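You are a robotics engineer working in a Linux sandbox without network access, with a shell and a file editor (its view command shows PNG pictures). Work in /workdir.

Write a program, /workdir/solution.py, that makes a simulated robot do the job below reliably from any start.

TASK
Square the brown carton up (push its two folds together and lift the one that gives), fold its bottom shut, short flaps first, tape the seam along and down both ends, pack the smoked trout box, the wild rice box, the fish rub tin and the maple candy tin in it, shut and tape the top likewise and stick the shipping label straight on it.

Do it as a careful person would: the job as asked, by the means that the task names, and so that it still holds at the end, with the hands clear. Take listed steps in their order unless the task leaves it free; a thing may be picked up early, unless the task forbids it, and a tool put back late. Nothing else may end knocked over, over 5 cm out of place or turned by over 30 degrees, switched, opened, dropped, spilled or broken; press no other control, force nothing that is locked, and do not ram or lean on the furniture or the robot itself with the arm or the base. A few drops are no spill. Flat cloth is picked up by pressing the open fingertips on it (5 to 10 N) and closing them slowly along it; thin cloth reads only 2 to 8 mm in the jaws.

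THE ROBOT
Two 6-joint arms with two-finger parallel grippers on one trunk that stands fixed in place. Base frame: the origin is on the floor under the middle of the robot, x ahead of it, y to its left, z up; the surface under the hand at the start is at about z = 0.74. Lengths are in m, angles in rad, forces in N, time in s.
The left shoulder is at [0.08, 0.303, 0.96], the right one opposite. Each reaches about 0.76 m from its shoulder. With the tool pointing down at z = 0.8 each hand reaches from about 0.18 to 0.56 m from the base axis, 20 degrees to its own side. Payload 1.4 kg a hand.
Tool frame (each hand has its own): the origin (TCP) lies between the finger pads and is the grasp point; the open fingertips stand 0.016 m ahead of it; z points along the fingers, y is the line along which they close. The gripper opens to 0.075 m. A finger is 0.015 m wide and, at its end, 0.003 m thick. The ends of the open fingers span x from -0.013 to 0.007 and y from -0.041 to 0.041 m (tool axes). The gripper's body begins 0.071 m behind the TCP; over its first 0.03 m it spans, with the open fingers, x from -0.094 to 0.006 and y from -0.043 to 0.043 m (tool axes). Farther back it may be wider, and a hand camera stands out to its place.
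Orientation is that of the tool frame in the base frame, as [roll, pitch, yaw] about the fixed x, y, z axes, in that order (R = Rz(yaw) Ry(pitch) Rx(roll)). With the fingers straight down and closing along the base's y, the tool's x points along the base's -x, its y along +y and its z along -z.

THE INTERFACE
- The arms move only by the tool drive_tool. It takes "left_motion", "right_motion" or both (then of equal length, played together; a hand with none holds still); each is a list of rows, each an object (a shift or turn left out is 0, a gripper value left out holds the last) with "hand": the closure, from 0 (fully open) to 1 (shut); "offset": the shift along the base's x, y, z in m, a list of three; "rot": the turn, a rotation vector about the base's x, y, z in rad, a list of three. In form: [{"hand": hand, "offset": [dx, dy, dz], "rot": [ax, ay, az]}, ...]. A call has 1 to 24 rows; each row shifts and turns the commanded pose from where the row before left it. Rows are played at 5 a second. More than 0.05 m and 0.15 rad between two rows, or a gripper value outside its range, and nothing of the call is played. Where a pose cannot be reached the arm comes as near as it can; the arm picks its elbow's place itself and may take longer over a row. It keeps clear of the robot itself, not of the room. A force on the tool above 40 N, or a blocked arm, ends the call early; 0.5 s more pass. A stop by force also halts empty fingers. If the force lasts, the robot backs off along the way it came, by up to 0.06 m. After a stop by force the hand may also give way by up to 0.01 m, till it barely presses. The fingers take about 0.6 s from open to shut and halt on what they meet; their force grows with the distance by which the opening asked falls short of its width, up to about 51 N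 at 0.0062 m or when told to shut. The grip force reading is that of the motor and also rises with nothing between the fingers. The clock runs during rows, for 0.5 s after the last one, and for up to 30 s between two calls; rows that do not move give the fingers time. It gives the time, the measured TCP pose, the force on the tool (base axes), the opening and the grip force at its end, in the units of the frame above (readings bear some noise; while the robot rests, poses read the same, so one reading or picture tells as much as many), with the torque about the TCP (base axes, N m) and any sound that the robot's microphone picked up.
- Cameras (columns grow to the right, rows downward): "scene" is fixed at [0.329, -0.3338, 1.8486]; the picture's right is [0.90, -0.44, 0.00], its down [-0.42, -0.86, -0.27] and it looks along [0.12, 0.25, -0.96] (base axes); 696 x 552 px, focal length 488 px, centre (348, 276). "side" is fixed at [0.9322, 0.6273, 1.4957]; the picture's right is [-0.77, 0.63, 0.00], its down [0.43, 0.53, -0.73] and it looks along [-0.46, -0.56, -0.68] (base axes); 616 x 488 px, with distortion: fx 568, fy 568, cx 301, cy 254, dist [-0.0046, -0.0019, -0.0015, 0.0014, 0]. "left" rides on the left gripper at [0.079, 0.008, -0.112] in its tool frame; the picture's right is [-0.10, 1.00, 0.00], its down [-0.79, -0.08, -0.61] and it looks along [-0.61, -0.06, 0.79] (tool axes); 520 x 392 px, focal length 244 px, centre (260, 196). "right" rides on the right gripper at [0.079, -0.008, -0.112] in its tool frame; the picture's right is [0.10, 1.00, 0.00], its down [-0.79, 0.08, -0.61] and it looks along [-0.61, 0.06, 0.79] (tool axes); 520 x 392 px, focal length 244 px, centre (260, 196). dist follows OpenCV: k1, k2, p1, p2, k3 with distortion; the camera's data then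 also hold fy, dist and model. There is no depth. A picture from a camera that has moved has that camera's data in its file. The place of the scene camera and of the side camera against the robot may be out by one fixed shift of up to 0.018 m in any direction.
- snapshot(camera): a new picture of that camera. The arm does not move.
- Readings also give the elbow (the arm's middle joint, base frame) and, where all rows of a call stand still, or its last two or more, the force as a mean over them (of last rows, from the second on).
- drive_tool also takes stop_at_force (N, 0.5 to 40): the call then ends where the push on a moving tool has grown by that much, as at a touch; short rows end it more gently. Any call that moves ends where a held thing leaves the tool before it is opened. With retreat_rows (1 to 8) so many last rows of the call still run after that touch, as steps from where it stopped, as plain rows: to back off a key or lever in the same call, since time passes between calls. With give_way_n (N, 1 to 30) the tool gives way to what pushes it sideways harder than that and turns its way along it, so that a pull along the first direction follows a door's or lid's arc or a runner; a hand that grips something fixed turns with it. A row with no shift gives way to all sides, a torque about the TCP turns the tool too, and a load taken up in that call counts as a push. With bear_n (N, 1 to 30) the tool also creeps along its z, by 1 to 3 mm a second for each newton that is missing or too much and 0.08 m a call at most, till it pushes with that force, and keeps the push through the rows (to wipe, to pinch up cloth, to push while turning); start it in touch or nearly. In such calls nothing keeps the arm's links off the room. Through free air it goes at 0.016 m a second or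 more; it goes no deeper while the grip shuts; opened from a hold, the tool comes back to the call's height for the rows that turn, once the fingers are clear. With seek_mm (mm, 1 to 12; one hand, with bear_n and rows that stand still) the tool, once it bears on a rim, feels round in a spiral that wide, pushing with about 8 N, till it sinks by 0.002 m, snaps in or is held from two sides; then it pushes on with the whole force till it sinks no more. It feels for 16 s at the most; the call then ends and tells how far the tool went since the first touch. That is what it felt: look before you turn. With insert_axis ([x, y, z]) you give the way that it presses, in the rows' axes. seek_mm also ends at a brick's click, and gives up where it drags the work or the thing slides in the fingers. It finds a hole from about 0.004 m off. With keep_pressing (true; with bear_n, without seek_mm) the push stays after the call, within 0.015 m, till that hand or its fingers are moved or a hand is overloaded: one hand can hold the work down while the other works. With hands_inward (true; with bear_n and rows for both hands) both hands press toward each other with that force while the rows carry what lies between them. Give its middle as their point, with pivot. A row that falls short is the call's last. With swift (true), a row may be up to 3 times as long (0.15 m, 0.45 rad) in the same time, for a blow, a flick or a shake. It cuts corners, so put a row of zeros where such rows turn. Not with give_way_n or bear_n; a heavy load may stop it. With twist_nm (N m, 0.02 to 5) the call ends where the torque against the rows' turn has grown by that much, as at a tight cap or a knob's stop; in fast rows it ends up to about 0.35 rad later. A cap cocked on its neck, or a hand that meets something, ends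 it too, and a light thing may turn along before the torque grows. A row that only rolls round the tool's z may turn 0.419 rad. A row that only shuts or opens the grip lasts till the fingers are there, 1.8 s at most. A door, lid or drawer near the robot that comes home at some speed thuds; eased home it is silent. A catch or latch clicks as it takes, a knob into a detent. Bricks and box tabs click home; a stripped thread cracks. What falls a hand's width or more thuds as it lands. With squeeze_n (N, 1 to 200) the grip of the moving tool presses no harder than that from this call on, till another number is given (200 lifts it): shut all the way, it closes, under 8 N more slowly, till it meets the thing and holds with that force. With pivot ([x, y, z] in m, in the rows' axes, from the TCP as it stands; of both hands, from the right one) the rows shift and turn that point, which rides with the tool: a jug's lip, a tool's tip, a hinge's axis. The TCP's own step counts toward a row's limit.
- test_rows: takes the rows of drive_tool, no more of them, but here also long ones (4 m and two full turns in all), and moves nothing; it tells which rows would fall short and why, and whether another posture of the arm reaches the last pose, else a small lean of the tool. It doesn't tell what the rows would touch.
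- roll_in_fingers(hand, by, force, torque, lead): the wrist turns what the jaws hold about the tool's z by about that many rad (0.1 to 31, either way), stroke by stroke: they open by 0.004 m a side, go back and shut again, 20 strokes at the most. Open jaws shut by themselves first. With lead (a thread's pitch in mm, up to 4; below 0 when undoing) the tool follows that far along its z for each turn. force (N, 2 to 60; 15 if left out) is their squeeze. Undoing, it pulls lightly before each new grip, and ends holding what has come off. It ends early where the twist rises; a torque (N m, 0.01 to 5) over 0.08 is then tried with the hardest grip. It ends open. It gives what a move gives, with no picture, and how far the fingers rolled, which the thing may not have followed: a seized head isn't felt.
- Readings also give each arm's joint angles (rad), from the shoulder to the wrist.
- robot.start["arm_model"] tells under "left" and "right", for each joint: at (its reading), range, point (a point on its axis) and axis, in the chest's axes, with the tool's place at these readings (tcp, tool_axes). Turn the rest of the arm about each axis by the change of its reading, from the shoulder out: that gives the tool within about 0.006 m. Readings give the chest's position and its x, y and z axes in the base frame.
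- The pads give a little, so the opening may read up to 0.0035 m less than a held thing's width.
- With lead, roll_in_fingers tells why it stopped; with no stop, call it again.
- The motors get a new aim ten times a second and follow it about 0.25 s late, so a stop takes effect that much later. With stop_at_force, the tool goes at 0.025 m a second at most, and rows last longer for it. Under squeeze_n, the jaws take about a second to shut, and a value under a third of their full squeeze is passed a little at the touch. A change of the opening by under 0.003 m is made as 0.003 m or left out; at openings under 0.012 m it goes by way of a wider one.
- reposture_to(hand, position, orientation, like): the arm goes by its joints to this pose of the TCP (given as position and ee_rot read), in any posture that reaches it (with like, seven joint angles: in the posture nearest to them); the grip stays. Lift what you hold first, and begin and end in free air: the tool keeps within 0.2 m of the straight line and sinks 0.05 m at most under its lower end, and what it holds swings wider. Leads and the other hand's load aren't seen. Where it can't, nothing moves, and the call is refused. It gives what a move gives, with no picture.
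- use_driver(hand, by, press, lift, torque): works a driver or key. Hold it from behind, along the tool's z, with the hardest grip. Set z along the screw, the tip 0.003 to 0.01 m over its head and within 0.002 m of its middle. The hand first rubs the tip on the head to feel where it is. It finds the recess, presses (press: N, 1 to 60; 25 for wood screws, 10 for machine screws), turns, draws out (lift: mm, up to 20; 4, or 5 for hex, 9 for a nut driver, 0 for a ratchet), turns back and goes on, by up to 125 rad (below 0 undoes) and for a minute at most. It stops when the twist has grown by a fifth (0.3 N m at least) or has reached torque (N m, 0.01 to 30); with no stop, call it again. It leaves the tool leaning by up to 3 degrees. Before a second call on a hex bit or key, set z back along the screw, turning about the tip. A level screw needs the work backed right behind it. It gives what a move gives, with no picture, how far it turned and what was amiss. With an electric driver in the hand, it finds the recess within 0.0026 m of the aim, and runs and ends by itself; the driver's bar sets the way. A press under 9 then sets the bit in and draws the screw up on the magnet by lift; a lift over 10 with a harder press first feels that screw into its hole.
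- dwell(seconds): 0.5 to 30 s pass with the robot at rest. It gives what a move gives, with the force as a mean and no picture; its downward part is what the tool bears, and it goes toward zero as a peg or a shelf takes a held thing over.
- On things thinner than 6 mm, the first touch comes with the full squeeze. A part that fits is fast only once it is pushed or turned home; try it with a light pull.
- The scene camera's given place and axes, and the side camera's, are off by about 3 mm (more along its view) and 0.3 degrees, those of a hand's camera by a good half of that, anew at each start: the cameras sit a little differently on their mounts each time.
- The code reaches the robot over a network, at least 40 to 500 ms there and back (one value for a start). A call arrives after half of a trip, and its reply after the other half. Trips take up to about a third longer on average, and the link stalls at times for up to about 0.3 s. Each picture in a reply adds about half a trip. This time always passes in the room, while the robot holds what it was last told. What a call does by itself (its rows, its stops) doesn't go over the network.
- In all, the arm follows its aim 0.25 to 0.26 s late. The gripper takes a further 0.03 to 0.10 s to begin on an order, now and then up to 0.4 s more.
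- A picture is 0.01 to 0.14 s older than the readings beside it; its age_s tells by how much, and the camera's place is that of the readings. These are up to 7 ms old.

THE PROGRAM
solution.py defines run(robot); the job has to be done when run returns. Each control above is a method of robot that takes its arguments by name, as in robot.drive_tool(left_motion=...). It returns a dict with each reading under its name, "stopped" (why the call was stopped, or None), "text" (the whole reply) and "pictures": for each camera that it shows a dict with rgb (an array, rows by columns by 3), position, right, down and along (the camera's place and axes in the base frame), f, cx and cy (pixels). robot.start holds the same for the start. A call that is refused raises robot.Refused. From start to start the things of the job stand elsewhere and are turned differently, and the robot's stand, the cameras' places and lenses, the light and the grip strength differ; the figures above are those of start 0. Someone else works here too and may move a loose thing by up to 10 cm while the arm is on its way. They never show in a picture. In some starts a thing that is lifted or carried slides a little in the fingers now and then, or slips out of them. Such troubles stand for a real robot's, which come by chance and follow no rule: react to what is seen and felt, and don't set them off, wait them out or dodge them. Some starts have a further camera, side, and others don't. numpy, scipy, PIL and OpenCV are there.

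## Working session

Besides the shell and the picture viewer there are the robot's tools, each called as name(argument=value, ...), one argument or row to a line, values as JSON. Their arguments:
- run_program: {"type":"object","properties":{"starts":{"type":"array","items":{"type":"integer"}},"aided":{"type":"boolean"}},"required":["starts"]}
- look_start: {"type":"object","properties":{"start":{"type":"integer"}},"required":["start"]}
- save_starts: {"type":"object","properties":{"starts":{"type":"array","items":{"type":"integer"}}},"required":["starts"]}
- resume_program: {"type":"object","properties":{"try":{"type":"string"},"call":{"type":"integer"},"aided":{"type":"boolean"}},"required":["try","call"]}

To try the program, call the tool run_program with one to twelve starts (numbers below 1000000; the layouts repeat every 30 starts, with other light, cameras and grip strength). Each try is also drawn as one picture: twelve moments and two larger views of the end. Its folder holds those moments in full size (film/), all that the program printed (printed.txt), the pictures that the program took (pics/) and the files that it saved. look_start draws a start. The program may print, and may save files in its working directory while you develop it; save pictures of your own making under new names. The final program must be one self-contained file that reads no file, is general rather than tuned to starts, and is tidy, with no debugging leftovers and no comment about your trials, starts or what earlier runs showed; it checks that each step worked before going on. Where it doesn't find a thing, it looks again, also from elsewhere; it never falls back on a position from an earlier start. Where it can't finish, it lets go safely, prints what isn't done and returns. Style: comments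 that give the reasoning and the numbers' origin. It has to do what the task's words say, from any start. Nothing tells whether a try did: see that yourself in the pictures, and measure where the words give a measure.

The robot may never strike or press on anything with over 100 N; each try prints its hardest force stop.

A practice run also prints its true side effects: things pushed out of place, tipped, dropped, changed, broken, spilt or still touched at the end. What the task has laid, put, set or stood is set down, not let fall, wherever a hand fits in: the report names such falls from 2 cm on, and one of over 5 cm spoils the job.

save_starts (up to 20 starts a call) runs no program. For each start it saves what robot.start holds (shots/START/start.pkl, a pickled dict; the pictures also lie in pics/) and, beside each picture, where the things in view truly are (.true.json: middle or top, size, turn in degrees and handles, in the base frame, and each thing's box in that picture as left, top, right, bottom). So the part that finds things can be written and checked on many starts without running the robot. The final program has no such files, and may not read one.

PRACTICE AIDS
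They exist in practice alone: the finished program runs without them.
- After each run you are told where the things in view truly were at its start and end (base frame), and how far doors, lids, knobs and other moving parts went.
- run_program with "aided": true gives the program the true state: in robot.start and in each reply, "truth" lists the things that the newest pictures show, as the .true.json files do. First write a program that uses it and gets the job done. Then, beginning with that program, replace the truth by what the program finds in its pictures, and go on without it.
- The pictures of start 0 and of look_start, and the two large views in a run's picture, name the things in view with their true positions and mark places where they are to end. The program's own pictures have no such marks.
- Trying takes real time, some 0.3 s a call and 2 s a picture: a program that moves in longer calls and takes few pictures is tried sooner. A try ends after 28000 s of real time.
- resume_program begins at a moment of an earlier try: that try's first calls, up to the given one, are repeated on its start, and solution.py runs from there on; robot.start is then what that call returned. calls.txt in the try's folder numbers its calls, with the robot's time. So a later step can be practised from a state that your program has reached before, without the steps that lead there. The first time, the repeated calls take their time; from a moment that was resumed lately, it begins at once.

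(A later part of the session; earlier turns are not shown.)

View /workdir/v/m.png

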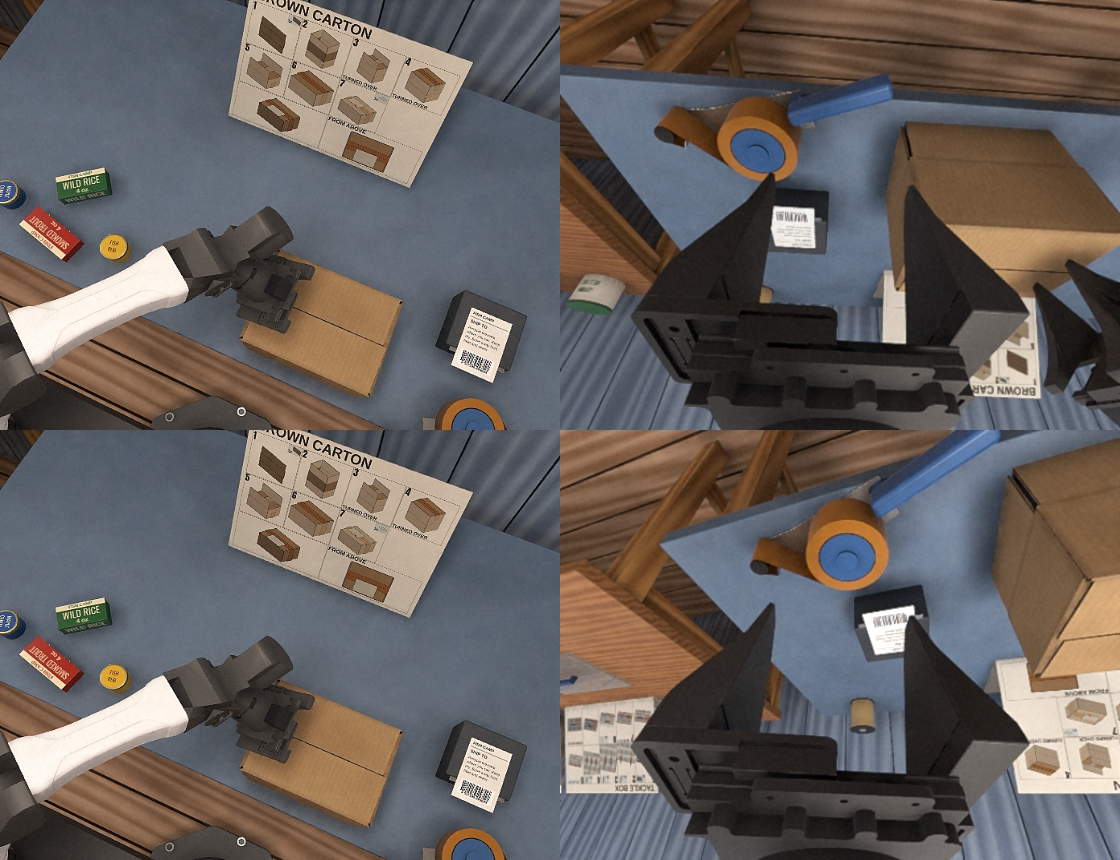

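```bash
cd /workdir && wc -l parts/* && cat parts/20*
```

```text
    15 parts/00_head.py
   140 parts/10_geometry.py
   303 parts/20_motion.py
   154 parts/30_calibration.py
   246 parts/40_vision.py
    84 parts/45_carton_vision.py
   214 parts/50_room.py
   189 parts/60_clear.py
   130 parts/70_erect.py
   269 parts/75_flaps.py
   204 parts/80_tape.py
   103 parts/85_pack.py
   114 parts/88_label.py
    37 parts/90_run.py
  2202 total
# ---------------------------------------------------------------- motion

# A joint trails its command by torque / STIFFNESS and by its FRICTION band: both follow from
# commanded against read joint angles. Beyond the reading it gives way by FLEX, as the hand
# cameras show. The hand's weight, and its place in the tool frame, serve only for that sag.
STIFFNESS = vec(80, 80, 80, 10, 10, 10)
FRICTION = vec(0.0045, 0.009, 0.008, 0.008, 0.009, 0.007)
FLEX = np.radians([0, 0.1, 0.09, 0.4, 0.8, 0])
HAND_WEIGHT = (vec(-0.032, 0, -0.11), -7.5 * Z)
FINGERTIPS = vec(0, 0, 0.012)
LADEN_FRICTION = vec(0, 0.017, 0.015, 0.037, 0, 0)  # of the joints that lift, under the tape gun

# A waypoint: the true pose, the closure, and the force to press with. None keeps the last.
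Way = namedtuple("Way", "p R grip push", defaults=[None] * 4)


class Arm:
    """One arm: turns true poses into commands, and readings into true poses."""

    def __init__(self, hand, reading):
        self.hand = hand
        self.offsets, self.shift = np.zeros(6), ZERO  # true less read; set by calibrate()
        self.load, self.contact = (ZERO, 0.0), FINGERTIPS
        self.origin = None  # the pose at which it took what it carries
        self.push = ZERO
        self.update(reading)
        self.restart()

    def update(self, reading):
        roll, pitch, yaw = reading[self.hand + "_ee_rot"]
        self.read_pose = (vec(*reading[self.hand + "_position"]),
                          spin(Z * yaw) @ spin(Y * pitch) @ spin(X * roll))
        self.read_q = inverse(self.hand, *self.read_pose)[0]
        self.opening = reading[self.hand + "_grip_width"]

    def restart(self):
        """Go on from where the arm is."""
        self.take_stop()
        self.push, self.rubbing, self.trim = ZERO, np.zeros(6), np.zeros(6)
        self.q, (self.p, self.R) = self.true_q(), self.pose()

    def take_stop(self):
        """A stop makes the pose of that moment the command. A load then draws the arm down from it."""
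        self.sent = forward(self.hand, self.read_q + 0.75 * self.bearing(self.read_q) / STIFFNESS)
        self.unsure = True

    def find_command(self):
        """After a stop the command is in some doubt. At rest in free air, the lag shows its error."""
        p, R = self.pose()
        if self.unsure and (norm(p - self.p) > 0.005 or norm(rotvec(R @ self.R.T)) > 0.03):
            self.sent = (self.sent[0] + p - self.p, R @ self.R.T @ self.sent[1])
        self.unsure = False

    def bearing(self, q):
        place, weight = self.load
        return joint_torques(self.hand, q, [(place, weight * Z)])

    def pressing(self, q):
        return joint_torques(self.hand, q, [(self.contact, self.push)])

    def sag(self, q):
        return FLEX * (joint_torques(self.hand, q, [HAND_WEIGHT]) - self.bearing(q) - self.pressing(q))

    def true_q(self):
        return self.read_q + self.offsets + self.sag(self.read_q)

    def pose(self):
        p, R = forward(self.hand, self.true_q())
        return p + self.shift, R

    def lag(self):
        """Where the TCP is, less where it should be."""
        return self.pose()[0] - self.p

    def carry(self, mass_at, weight):
        """Bear a weight that hangs at this point from here on."""
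        self.load = (self.R.T @ (mass_at - self.p), weight)

    def aim(self, p, R, push):
        """The pose to command so that the tool comes to rest at p, R and presses with push.

        The robot takes an arm for blocked that gets 0.1 m from its command, or that ends a call in
        free air 0.28 rad from it. Near that, a second command is given to end a call with. It
        leaves part of the load to the joints' friction.
        """
        q = inverse(self.hand, p - self.shift, R)[0]
        # A joint's friction changes sides within 0.002 rad of turning back.
        self.rubbing = np.clip(self.rubbing + (q - self.q) / 0.002, -1, 1)
        self.trim = self.trim * math.exp(-norm(q - self.q) / 0.8)  # it holds near where it was found
        self.q, self.p, self.R, self.push = q, p, R, push
        rest = q - self.offsets - self.sag(q)
        free = rest + self.bearing(q) / STIFFNESS + FRICTION * self.rubbing + self.trim
        lead, read = self.pressing(q) / STIFFNESS, forward(self.hand, rest)[0]
        for part in np.linspace(1, 0, 41):
            command = forward(self.hand, np.clip(free + part * lead, LOWEST + 0.005, HIGHEST - 0.005))
            if norm(command[0] - p) < 0.092 and norm(command[0] - read) < 0.086:
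                break
        if not self.load[1] or norm(push) > 3 or norm(rotvec(command[1] @ R.T)) < 0.215:
            return command, None
        return command, forward(self.hand, free + lead + (LADEN_FRICTION > 0) * (LADEN_FRICTION - FRICTION * self.rubbing))

    def margin(self, p, R):
        """How far a pose is from the arm's limits, in rad; 0.01 m counts as 0.08 rad."""
        q, spare = inverse(self.hand, p - self.shift, R)
        x, y, z = p + R @ CAMERA
        clear = max(x - PLATE_EDGE - 0.015, abs(y) - 0.47, z - 1.04)  # of the plate and the shoulder
        return min((q - self.offsets - LOWEST).min(), (HIGHEST - q + self.offsets).min(), 8 * spare, 8 * clear)

    def leaned(self, p, R):
        """R, leaned away from the shoulder by as little as it takes to reach p with ease."""
        axis = np.cross(unit(at_height(p - shoulder(self.hand), 0)), Z)
        return max((turn(axis, lean) @ R for lean in range(0, 62, 2)), key=lambda Q: min(self.margin(p, Q), 0.12))

    def raised(self, p, R, grip=None):
        """A waypoint in free air, where the tool may lean if it has to."""
        return Way(p, self.leaned(p, R), grip, ZERO)

    def rise(self, z):
        return self.raised(at_height(self.p, max(z, self.p[2])), self.R)

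    def swing(self, *goals):
        """Waypoints that go to each goal by turning all joints evenly."""
        q, ways = self.q, []
        for goal in goals:
            end = inverse(self.hand, goal.p - self.shift, goal.R)[0]
            for f in np.linspace(0, 1, 2 + int(np.abs(end - q).max() / 0.12))[1:]:
                p, R = forward(self.hand, q + (end - q) * f)
                ways.append(Way(p + self.shift, R, goal.grip, ZERO))
            q = end
        return ways


class Rig:
    """Both arms and the cameras."""

    def __init__(self, robot):
        self.robot = robot
        self.arms = {hand: Arm(hand, robot.start) for hand in SIDE}
        self.left, self.right = self.arms["left"], self.arms["right"]
        self.mounts = {camera: np.zeros(6) for camera in ("scene", *SIDE)}
        self.doubted = []  # see still_there()

    def call(self, control, **arguments):
        try:
            reply = getattr(self.robot, control)(**arguments)
        except self.robot.Refused as refusal:
            raise Failed(f"a call was refused ({refusal})")
        if "left_position" in reply:
            for arm in self.arms.values():
                arm.update(reply)
        return reply

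    def move(self, left=None, right=None, step=0.03, swivel=0.11, hold=0):
        """Lead the hands through their waypoints in step, then stay for hold rows."""
        lists = {self.arms[hand]: ways if isinstance(ways, list) else [ways]
                 for hand, ways in (("left", left), ("right", right)) if ways is not None}
        rows = []
        for ways in itertools.zip_longest(*lists.values(), fillvalue=Way()):
            legs, count = {}, 1
            for arm, way in zip(lists, ways):
                shift = ZERO if way.p is None else way.p - arm.p
                twist = ZERO if way.R is None else rotvec(way.R @ arm.R.T)
                extra = ZERO if way.push is None else way.push - arm.push
                legs[arm] = (arm.p, arm.R, arm.push, shift, twist, extra, way.grip)
                # Forces grow by 2 N a row at most.
                count = max(count, math.ceil(max(norm(shift) / step, norm(twist) / swivel,
                                                 norm(extra) / 2) - 1e-6))
            for f in np.arange(1, count + 1) / count:
                rows.append({arm: (*arm.aim(p + shift * f, spin(twist * f) @ R, push + extra * f), grip)
                             for arm, (p, R, push, shift, twist, extra, grip) in legs.items()})
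        self.play(rows + rows[-1:] * hold)

    def play(self, rows):
        """Send rows of (command, eased command, grip), in calls of 24 rows of 0.05 m and 0.15 rad."""
        def add(row, source):
            """Go as far towards the row as one row may; say whether that is all the way."""
            gaps = {arm: (p - arm.sent[0], rotvec(R @ arm.sent[1].T), grip) for arm, ((p, R), _, grip) in row.items()}
            parts = max(1, *(math.ceil(max(norm(shift) / 0.049, norm(twist) / 0.148)) for shift, twist, _ in gaps.values()))
            for arm, (shift, twist, grip) in gaps.items():
                step = {"offset": (shift / parts).tolist(), "rot": (twist / parts).tolist()}
                motions[arm].append(step if grip is None else dict(step, hand=float(grip)))
                arm.sent = (arm.sent[0] + shift / parts, spin(twist / parts) @ arm.sent[1])
            sources.append(source)
            return parts == 1

        jolts = 0
        while rows:
            motions, sources, done = {arm: [] for arm in rows[0]}, [], 0
            easing = any(eased for row in rows for _, eased, _ in row.values())
            while done < len(rows) and len(sources) < 24 - 3 * easing:
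                done += add(rows[done], done)
            last = rows[sources[-1]]
            if any(eased for _, eased, _ in last.values()):  # two rows to get there first
                for row in (last, last, {arm: (eased or pose, None, grip) for arm, (pose, eased, grip) in last.items()}):
                    add(row, sources[-1])
            reply = self.call("drive_tool", **{arm.hand + "_motion": m for arm, m in motions.items()})
            for arm in motions:
                arm.unsure |= "out of reach" in reply["text"]
            stopped = reply["stopped"]
            if stopped:
                row = re.search(r"row (\d+)", stopped)
                jolts += "passed its limit" in stopped
                # A held thing "leaves" when a flap slides off the fingers, too; true losses show in
                # the opening. And arms this soft reach the force limit only in the jolt of a touch.
                if not row or not ("held thing left" in stopped or "passed its limit" in stopped and jolts == 1):
                    for arm in self.arms.values():
                        arm.restart()
                    raise Stopped(f"an arm stopped ({stopped})")
                # The stop also takes the push from an arm that was holding still.
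                idle = {arm: (arm.sent, None, None) for arm in self.arms.values() if arm not in motions}
                rows, done = [{**idle, **row} for row in rows], sources[int(row.group(1)) - 1]
                for arm in self.arms.values():
                    arm.take_stop()
            rows = rows[done:]

    def travel(self, left=None, right=None):
        """A quick move through free air."""
        self.move(left, right, step=0.045, swivel=0.14)

    def settle(self, *hands):
        """In free air: take out what the joints' friction has left, down to 2 mm and a degree."""
        for _ in range(2):
            ways = {}
            for hand in hands:
                arm = self.arms[hand]
                p, R = arm.pose()
                if norm(p - arm.p) > 0.002 or norm(rotvec(R @ arm.R.T)) > 0.015:
                    error = arm.q - arm.true_q()
                    off = np.abs(error) > 0.002
                    arm.rubbing = np.where(off, np.sign(error), arm.rubbing)
                    arm.trim = np.clip(arm.trim + np.where(off, 0.8 * error, 0), -0.04, 0.04)
                    ways[hand] = Way()
            if ways:
                self.move(**ways)

    def reach(self, step=0.015, **ways):
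        """The last stretch to a grip. Say whether the fingers got there without meeting anything."""
        try:
            self.move(step=step, **ways)
            if all(norm(self.arms[hand].lag()) < 0.009 for hand in ways):
                self.settle(*ways)
                return True
        except Stopped:
            pass
        return False

    def park(self, *hands):
        """Beside the trunk, where the scene camera sees past the arms."""
        goals = {hand: Way(vec(0.16, 0.58 * SIDE[hand], 1.0), down(75 * SIDE[hand])) for hand in hands}
        ways = {hand: self.arms[hand].swing(goal) for hand, goal in goals.items()
                if norm(self.arms[hand].p - goal.p) > 0.02}
        if ways:
            self.travel(**ways)
            for hand in ways:
                self.arms[hand].find_command()

    def look(self, camera="scene"):
        picture = self.call("snapshot", camera=camera)["pictures"][camera]
        view = View(picture, self.arms.get(camera))
        return view.corrected(self.mounts[camera], self.arms.get(camera))


class View:
    """A picture and its camera. Axes: right, down, along."""

    def __init__(self, picture, arm):
        self.rgb, self.f = np.asarray(picture["rgb"]), picture["f"]
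        self.centre = vec(picture["cx"], picture["cy"]) - 0.5  # counted from a pixel's middle
        self.p, self.R = vec(*picture["position"]), frame(vec(*picture["along"]), vec(*picture["right"]))
        self.hand = arm.hand if arm else None
        if arm:
            p, R = arm.read_pose
            self.mount = (R.T @ (self.p - p), R.T @ self.R)
            self.q = arm.read_q + arm.sag(arm.read_q)
        else:
            self.mount = (self.p, self.R)

    def place(self, error, offsets=None, shift=None):
        """The camera's pose for an error (shift, turn) of its mount and for its arm's errors."""
        p, R = self.mount[0] + error[:3], spin(error[3:]) @ self.mount[1]
        if self.hand:
            tcp, tool = forward(self.hand, self.q + offsets)
            return tcp + shift + tool @ p, tool @ R
        return p, R

    def corrected(self, error, arm):
        self.p, self.R = self.place(error, arm.offsets, arm.shift) if arm else self.place(error)
        return self

    def project(self, points):
        seen = (np.asarray(points) - self.p) @ self.R
        return self.centre + self.f * seen[..., :2] / np.maximum(seen[..., 2:], 0.01)

    def bearings(self, pixels):
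        flat = (np.asarray(pixels, float) - self.centre) / self.f
        rays = np.concatenate([flat, np.ones_like(flat[..., :1])], -1)
        return rays / np.linalg.norm(rays, axis=-1, keepdims=True)

    def on_plane(self, pixels, z):
        rays = self.bearings(pixels) @ self.R.T
        return self.p + rays * (z - self.p[2]) / rays[..., 2:]
```

```bash
cd /workdir && cat parts/80* parts/90*
```

```text
# ---------------------------------------------------------------- taping

ROLLER_RADIUS = 0.012
END_WALL = HALF_L + CARD + ROLLER_RADIUS  # the roller's axis, when it is on an end wall
CORE, CORE_RADIUS = vec(0.0725, -0.026, -0.028), 0.034  # the roll's core, in the tool's frame
LEFT_WAITS = Way(vec(0.44, 0.42, 1.1), down(-10, 45), 1, ZERO)  # over the goods, clear of the gun


def gun_at(box, along, up, slope, forward_push=0.0, up_push=0.0):
    """The roller's axis over the seam; the handle leads it, rising from the level by slope."""
    to_roller = -turn(box.across, slope) @ box.along
    gun = frame(-box.across, to_roller)
    return Way(box.at(0, along, up) + gun @ (vec(TAPING_GRIP, 0, 0.002) - ROLLER), gun @ down(180), None,
               box.along * forward_push + Z * up_push)


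def gun_seat(rig):
    """How the gun has slid and tilted in the fingers: its shift in the tool's frame, and the tilt.

    The hand's camera sees the roll's core from close by, as a black ring between the blue hub and
    the brown tape. Tilting makes an ellipse of it. None if there is no such ring.
    """
    view, (p, R) = rig.look("right"), rig.right.pose()
    hub, radii = np.maximum(view.project(p + R @ (CORE - X * 0.005)), 5), np.arange(0, 260, 0.5)
    spokes = hub + np.array([np.outer(radii, ahead(angle)[:2]) for angle in range(4, 177, 3)])
    logs = sample(log_colours(view), spokes)
    to_tape = radii[np.argmax(logs[..., 0] - logs[..., 2] > 0.3, 1), None] - radii
    darkest = np.argmin(np.where((to_tape > -2.5) & (to_tape < 15), logs.max(-1), np.inf), 1)
    bearings = view.bearings(spokes[np.arange(len(spokes)), darkest]) @ view.R.T

    def misses(x):
        axes = R @ spin(Y * x[3])
        eye, rays = (view.p - p) @ axes - CORE - x[:3], bearings @ axes
        return np.linalg.norm(eye[:2] - eye[2] * rays[:, :2] / rays[:, 2:], axis=1) - CORE_RADIUS

    fit = optimize.least_squares(misses, np.zeros(4), x_scale=(1, 1, 1, 10), loss="cauchy", f_scale=0.0003)
    if np.mean(np.abs(fit.fun) < 0.0005) < 0.7 or norm(fit.x[:3]) > 0.03:
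        return None
    return fit.x[:3] * (1, 0, 1), math.degrees(fit.x[3])  # the jaws centre it along y


def beside_carton(bench):
    return gun_at(Box(bench.carton, 0.9), -0.33, 0, 60)


def fetch_gun(rig, bench):
    """Bring the gun upright beside the carton and return its seat. A gun that sits askew is taken anew."""
    for _ in range(4):
        take_gun(rig, bench, True)
        rig.right.contact = down(180).T @ (ROLLER - X * TAPING_GRIP)
        rig.move(right=beside_carton(bench), step=0.02, swivel=0.08)
        seat = has_gun(rig) and gun_seat(rig)
        if seat and abs(seat[1]) < 10:
            return seat
        lay_gun_down(rig, bench)
    raise Failed("the tape gun does not sit straight in the fingers")


def lay_gun_down(rig, bench):
    if has_gun(rig):
        set_down(rig, "right", *gun_hold(bench.stand, True), 0.055, over=0.16)
    else:
        let_go(rig, "right", 0.055)


def fingertip(box, across, along, up, press=0.0):
    """The left hand's shut fingers on the top, leaning well away from the right hand."""
    R = down(-10, 28, -22)
    return Way(tip_at(box.at(across, along, up), R), R, 1, -Z * press)


def fingertip_way_in(box):
    return [LEFT_WAITS, Way(box.at(0, 0.22, 0.21), down(-10, 45, -10)), Way(box.at(0, 0.04, 0.15), down(-10, 42, -18))]


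def lay_tape(rig, bench, box, aside):
    """Up the right end, along the seam and down the left end.

    Tape sticks under some 6 N, and only with the roller within 15 mm of the seam. Pressed, the soft
    wrist brings the roller nearer to the robot than it is aimed, so it is aimed aside.
    """
    def roll(*pose, left=None, hold=0):
        way, (shift, tilt) = gun_at(box, *pose), seat
        p = way.p - way.R @ shift + box.across * aside
        rig.move(left, way._replace(p=p, R=way.R @ turn(Y, -tilt)), 0.012, 0.07, hold)
        if not has_gun(rig):
            raise Stopped("the tape gun slipped out")

    try:
        seat = fetch_gun(rig, bench)
        rig.move(right=[gun_at(Box(bench.carton, 0.9), -0.18, -0.04, 93), gun_at(box, -END_WALL - 0.03, -0.055, 93)],
                 step=0.025, swivel=0.09)
        roll(-END_WALL - 0.022, -0.062, 93)
        rig.settle("right")
        roll(-END_WALL, -0.062, 93)
        # Rolled upwards, the soft wrist would turn and lose the push, so the roller dabs the wall.
        # The left hand's press on the seam keeps the carton from sliding.
        for up in (-0.062, -0.049, -0.036, -0.023, -0.011):
            roll(-END_WALL, up, 93, 1)
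            roll(-END_WALL, up, 93, 10, -2, left=Way(push=-18 * Z - 4 * box.along), hold=1)
            roll(-END_WALL, up, 93, 1, left=Way(push=-18 * Z))
        # Pressed, the roller would not climb the edge; lifted over it, it draws the tape tight there.
        roll(-END_WALL, 0, 86, 1, 1)
        roll(-0.118, 0.02, 80)
        roll(-0.095, 0.018, 75)
        for along in (-0.095, -0.07, -0.04):
            roll(along, ROLLER_RADIUS, 75, 0.5, -9)
    finally:  # that much tape holds the flaps
        p = rig.left.p
        rig.move(left=[Way(push=ZERO), Way(p + box.along * 0.02 + Z * 0.015), Way(p + box.along * 0.14 + Z * 0.05), LEFT_WAITS])
    # The handle sinks as it goes: upright, the blade would cut.
    roll(0.028, ROLLER_RADIUS, 58, 0.5, -8)
    roll(0.092, ROLLER_RADIUS, 35, 0.5, -6.5)
    roll(0.112, 0.016, 25, 0.5)
    # Any lower, and the arm would be at full stretch, with its elbow down on the trunk.
    roll(END_WALL + 0.012, 0.011, 12)
    seat = gun_seat(rig) or seat
    roll(END_WALL + 0.012, -0.03, 12)
    rig.move(left=fingertip_way_in(box) + [fingertip(box, 0, 0.01, 0.03)], step=0.035)
    try:
        rig.settle("left")
        rig.move(left=[fingertip(box, 0, 0.01, 0), fingertip(box, 0, 0.01, 0, 12)], step=0.012)
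        roll(END_WALL, -0.03, 12)
        roll(END_WALL, -0.03, 12, -6.5)
        roll(END_WALL, -0.064, 12, -6.5, -1)
        roll(END_WALL + 0.003, -0.064, 12)
    finally:
        rig.move(left=[fingertip(box, 0, 0.01, 0)] + fingertip_way_in(box)[::-1], step=0.035)
    # Drawn straight off the wall, the tape runs over the blade and parts within 0.1 m.
    for along, slope in ((0.008, 30), (0.023, 55), (0.063, 55), (0.113, 55)):
        roll(END_WALL + along, -0.062, slope)


def use_gun(rig, bench, box, aside):
    """Lay one strip, and lay the gun down again however far the strip got."""
    arm, level_box = rig.right, Box(bench.carton, 0.9)
    try:
        lay_tape(rig, bench, box, aside)
    except Stopped as trouble:
        print(f"The strip is cut short, because {trouble}.")
        rig.move(right=Way(at_height(arm.p, max(arm.p[2], 0.95)), push=ZERO))
    if not has_gun(rig):
        arm.load = (ZERO, 0.0)
    along = (arm.p + arm.R @ arm.contact - box.origin) @ box.along
    over_the_top = ((0.2, 0, 60), (0.1, 0.045, 70), (0, 0.05, 75), (-0.22, 0.04, 75))
    way_back = [gun_at(level_box, *pose) for pose in over_the_top if pose[0] < along + 0.1]
    rig.move(right=way_back + [beside_carton(bench)], step=0.03, swivel=0.1)
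    lay_gun_down(rig, bench)


def tape_contrast(view, box, points):
    """How much the colour at points of the seam differs from the bare card's to either side.

    The tape is 0.048 wide. It is fuller in colour than card, or it glares. A step in brightness
    alone may be a shadow, and counts 0.4 times.
    """
    colours = sample(log_colours(view), view.project([[p + box.across * a for p in points]
                                                      for a in (-0.05, -0.009, 0.009, 0.05)]))
    steps = colours[1:3, None] - colours[None, ::3]
    return np.linalg.norm(steps - 0.6 * steps.mean(-1, keepdims=True), axis=-1).min((0, 1))


def is_taped(rig, box):
    """Look at the top from above and at each end with a hand. The bounds are half of tape's contrast."""
    top = tape_contrast(rig.look(), box, [box.at(0, along) for along in np.linspace(-0.098, 0.098, 13)])
    if np.count_nonzero(top > 0.04) < 11:
        return False
    looks = {hand: Way(box.at(0, side * 0.17), down(box.heading - 90 * side, 5), 0) for hand, side in SIDE.items()}
    rig.travel(**{hand: arm.swing(arm.raised(at_height(looks[hand].p, 0.99), *looks[hand][1:3])) + [looks[hand], Way(), Way()]
                  for hand, arm in rig.arms.items()})
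    ends = [tape_contrast(rig.look(hand), box, [box.at(0, side * (HALF_L + CARD), -depth) for depth in (0.01, 0.02, 0.03, 0.04)])
            for hand, side in SIDE.items()]
    rig.travel(**{hand: arm.rise(0.99) for hand, arm in rig.arms.items()})
    return np.min(ends) > 0.15


def tape_seam(rig, bench, rim):
    """A strip that has not stuck all along gets another over it, aimed a little differently."""
    for aside in (0.007, 0.013, 0.002, 0.007):
        use_gun(rig, bench, hold_seam(rig, bench, rim), aside)
        rig.park(*SIDE)
        bench.carton = see_shut(rig, bench.carton, rim + CARD)
        if is_taped(rig, Box(bench.carton, rim + CARD)):
            return
        rig.travel(left=rig.left.swing(LEFT_WAITS))
    raise Failed("the tape does not stick")


def shut_bottom(rig, bench):
    fold_shut(rig, bench, RIM_UPSIDE_DOWN)


def tape_bottom(rig, bench):
    tape_seam(rig, bench, RIM_UPSIDE_DOWN)


def shut_top(rig, bench):
    fold_shut(rig, bench, RIM_UPRIGHT)


def tape_top(rig, bench):
    tape_seam(rig, bench, RIM_UPRIGHT)


# ---------------------------------------------------------------- the job

STEPS = (("lay the tape gun ready", lay_gun_ready), ("make room", clear_table),
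         ("square the carton up", square_up), ("stand it bottom up", stand_up),
         ("fold its bottom shut", shut_bottom), ("tape its bottom", tape_bottom),
         ("turn it upright", turn_over), ("pack the goods", pack),
         ("fold its top shut", shut_top), ("tape its top", tape_top),
         ("stick the label on", stick_label), ("put the tape gun back", put_gun_back))


def withdraw(rig):
    """Set down what a hand still carries where it was taken, and bring both hands clear."""
    for hand, arm in rig.arms.items():
        try:
            if arm.origin:
                rig.move(**{hand: arm.rise(1.05)})
                set_down(rig, hand, *arm.origin, 0.075)
            else:
                let_go(rig, hand, max(arm.opening, 0.03))
                rig.move(**{hand: arm.rise(1.05)})
            rig.park(hand)
        except Failed as trouble:
            print(f"The {hand} hand could not be brought clear: {trouble}.")


def run(robot):
    rig, done = Rig(robot), 0
    try:
        bench = survey(rig)
        for _, step in STEPS:
            step(rig, bench)
            done += 1
        rig.park(*SIDE)
        print("The carton is packed, taped and labelled.")
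    except Exception as trouble:  # whatever it was, the hands are not left holding things
        print(f"Stopped because {trouble}. Not done: {'; '.join(name for name, _ in STEPS[done:])}.")
        withdraw(rig)
```

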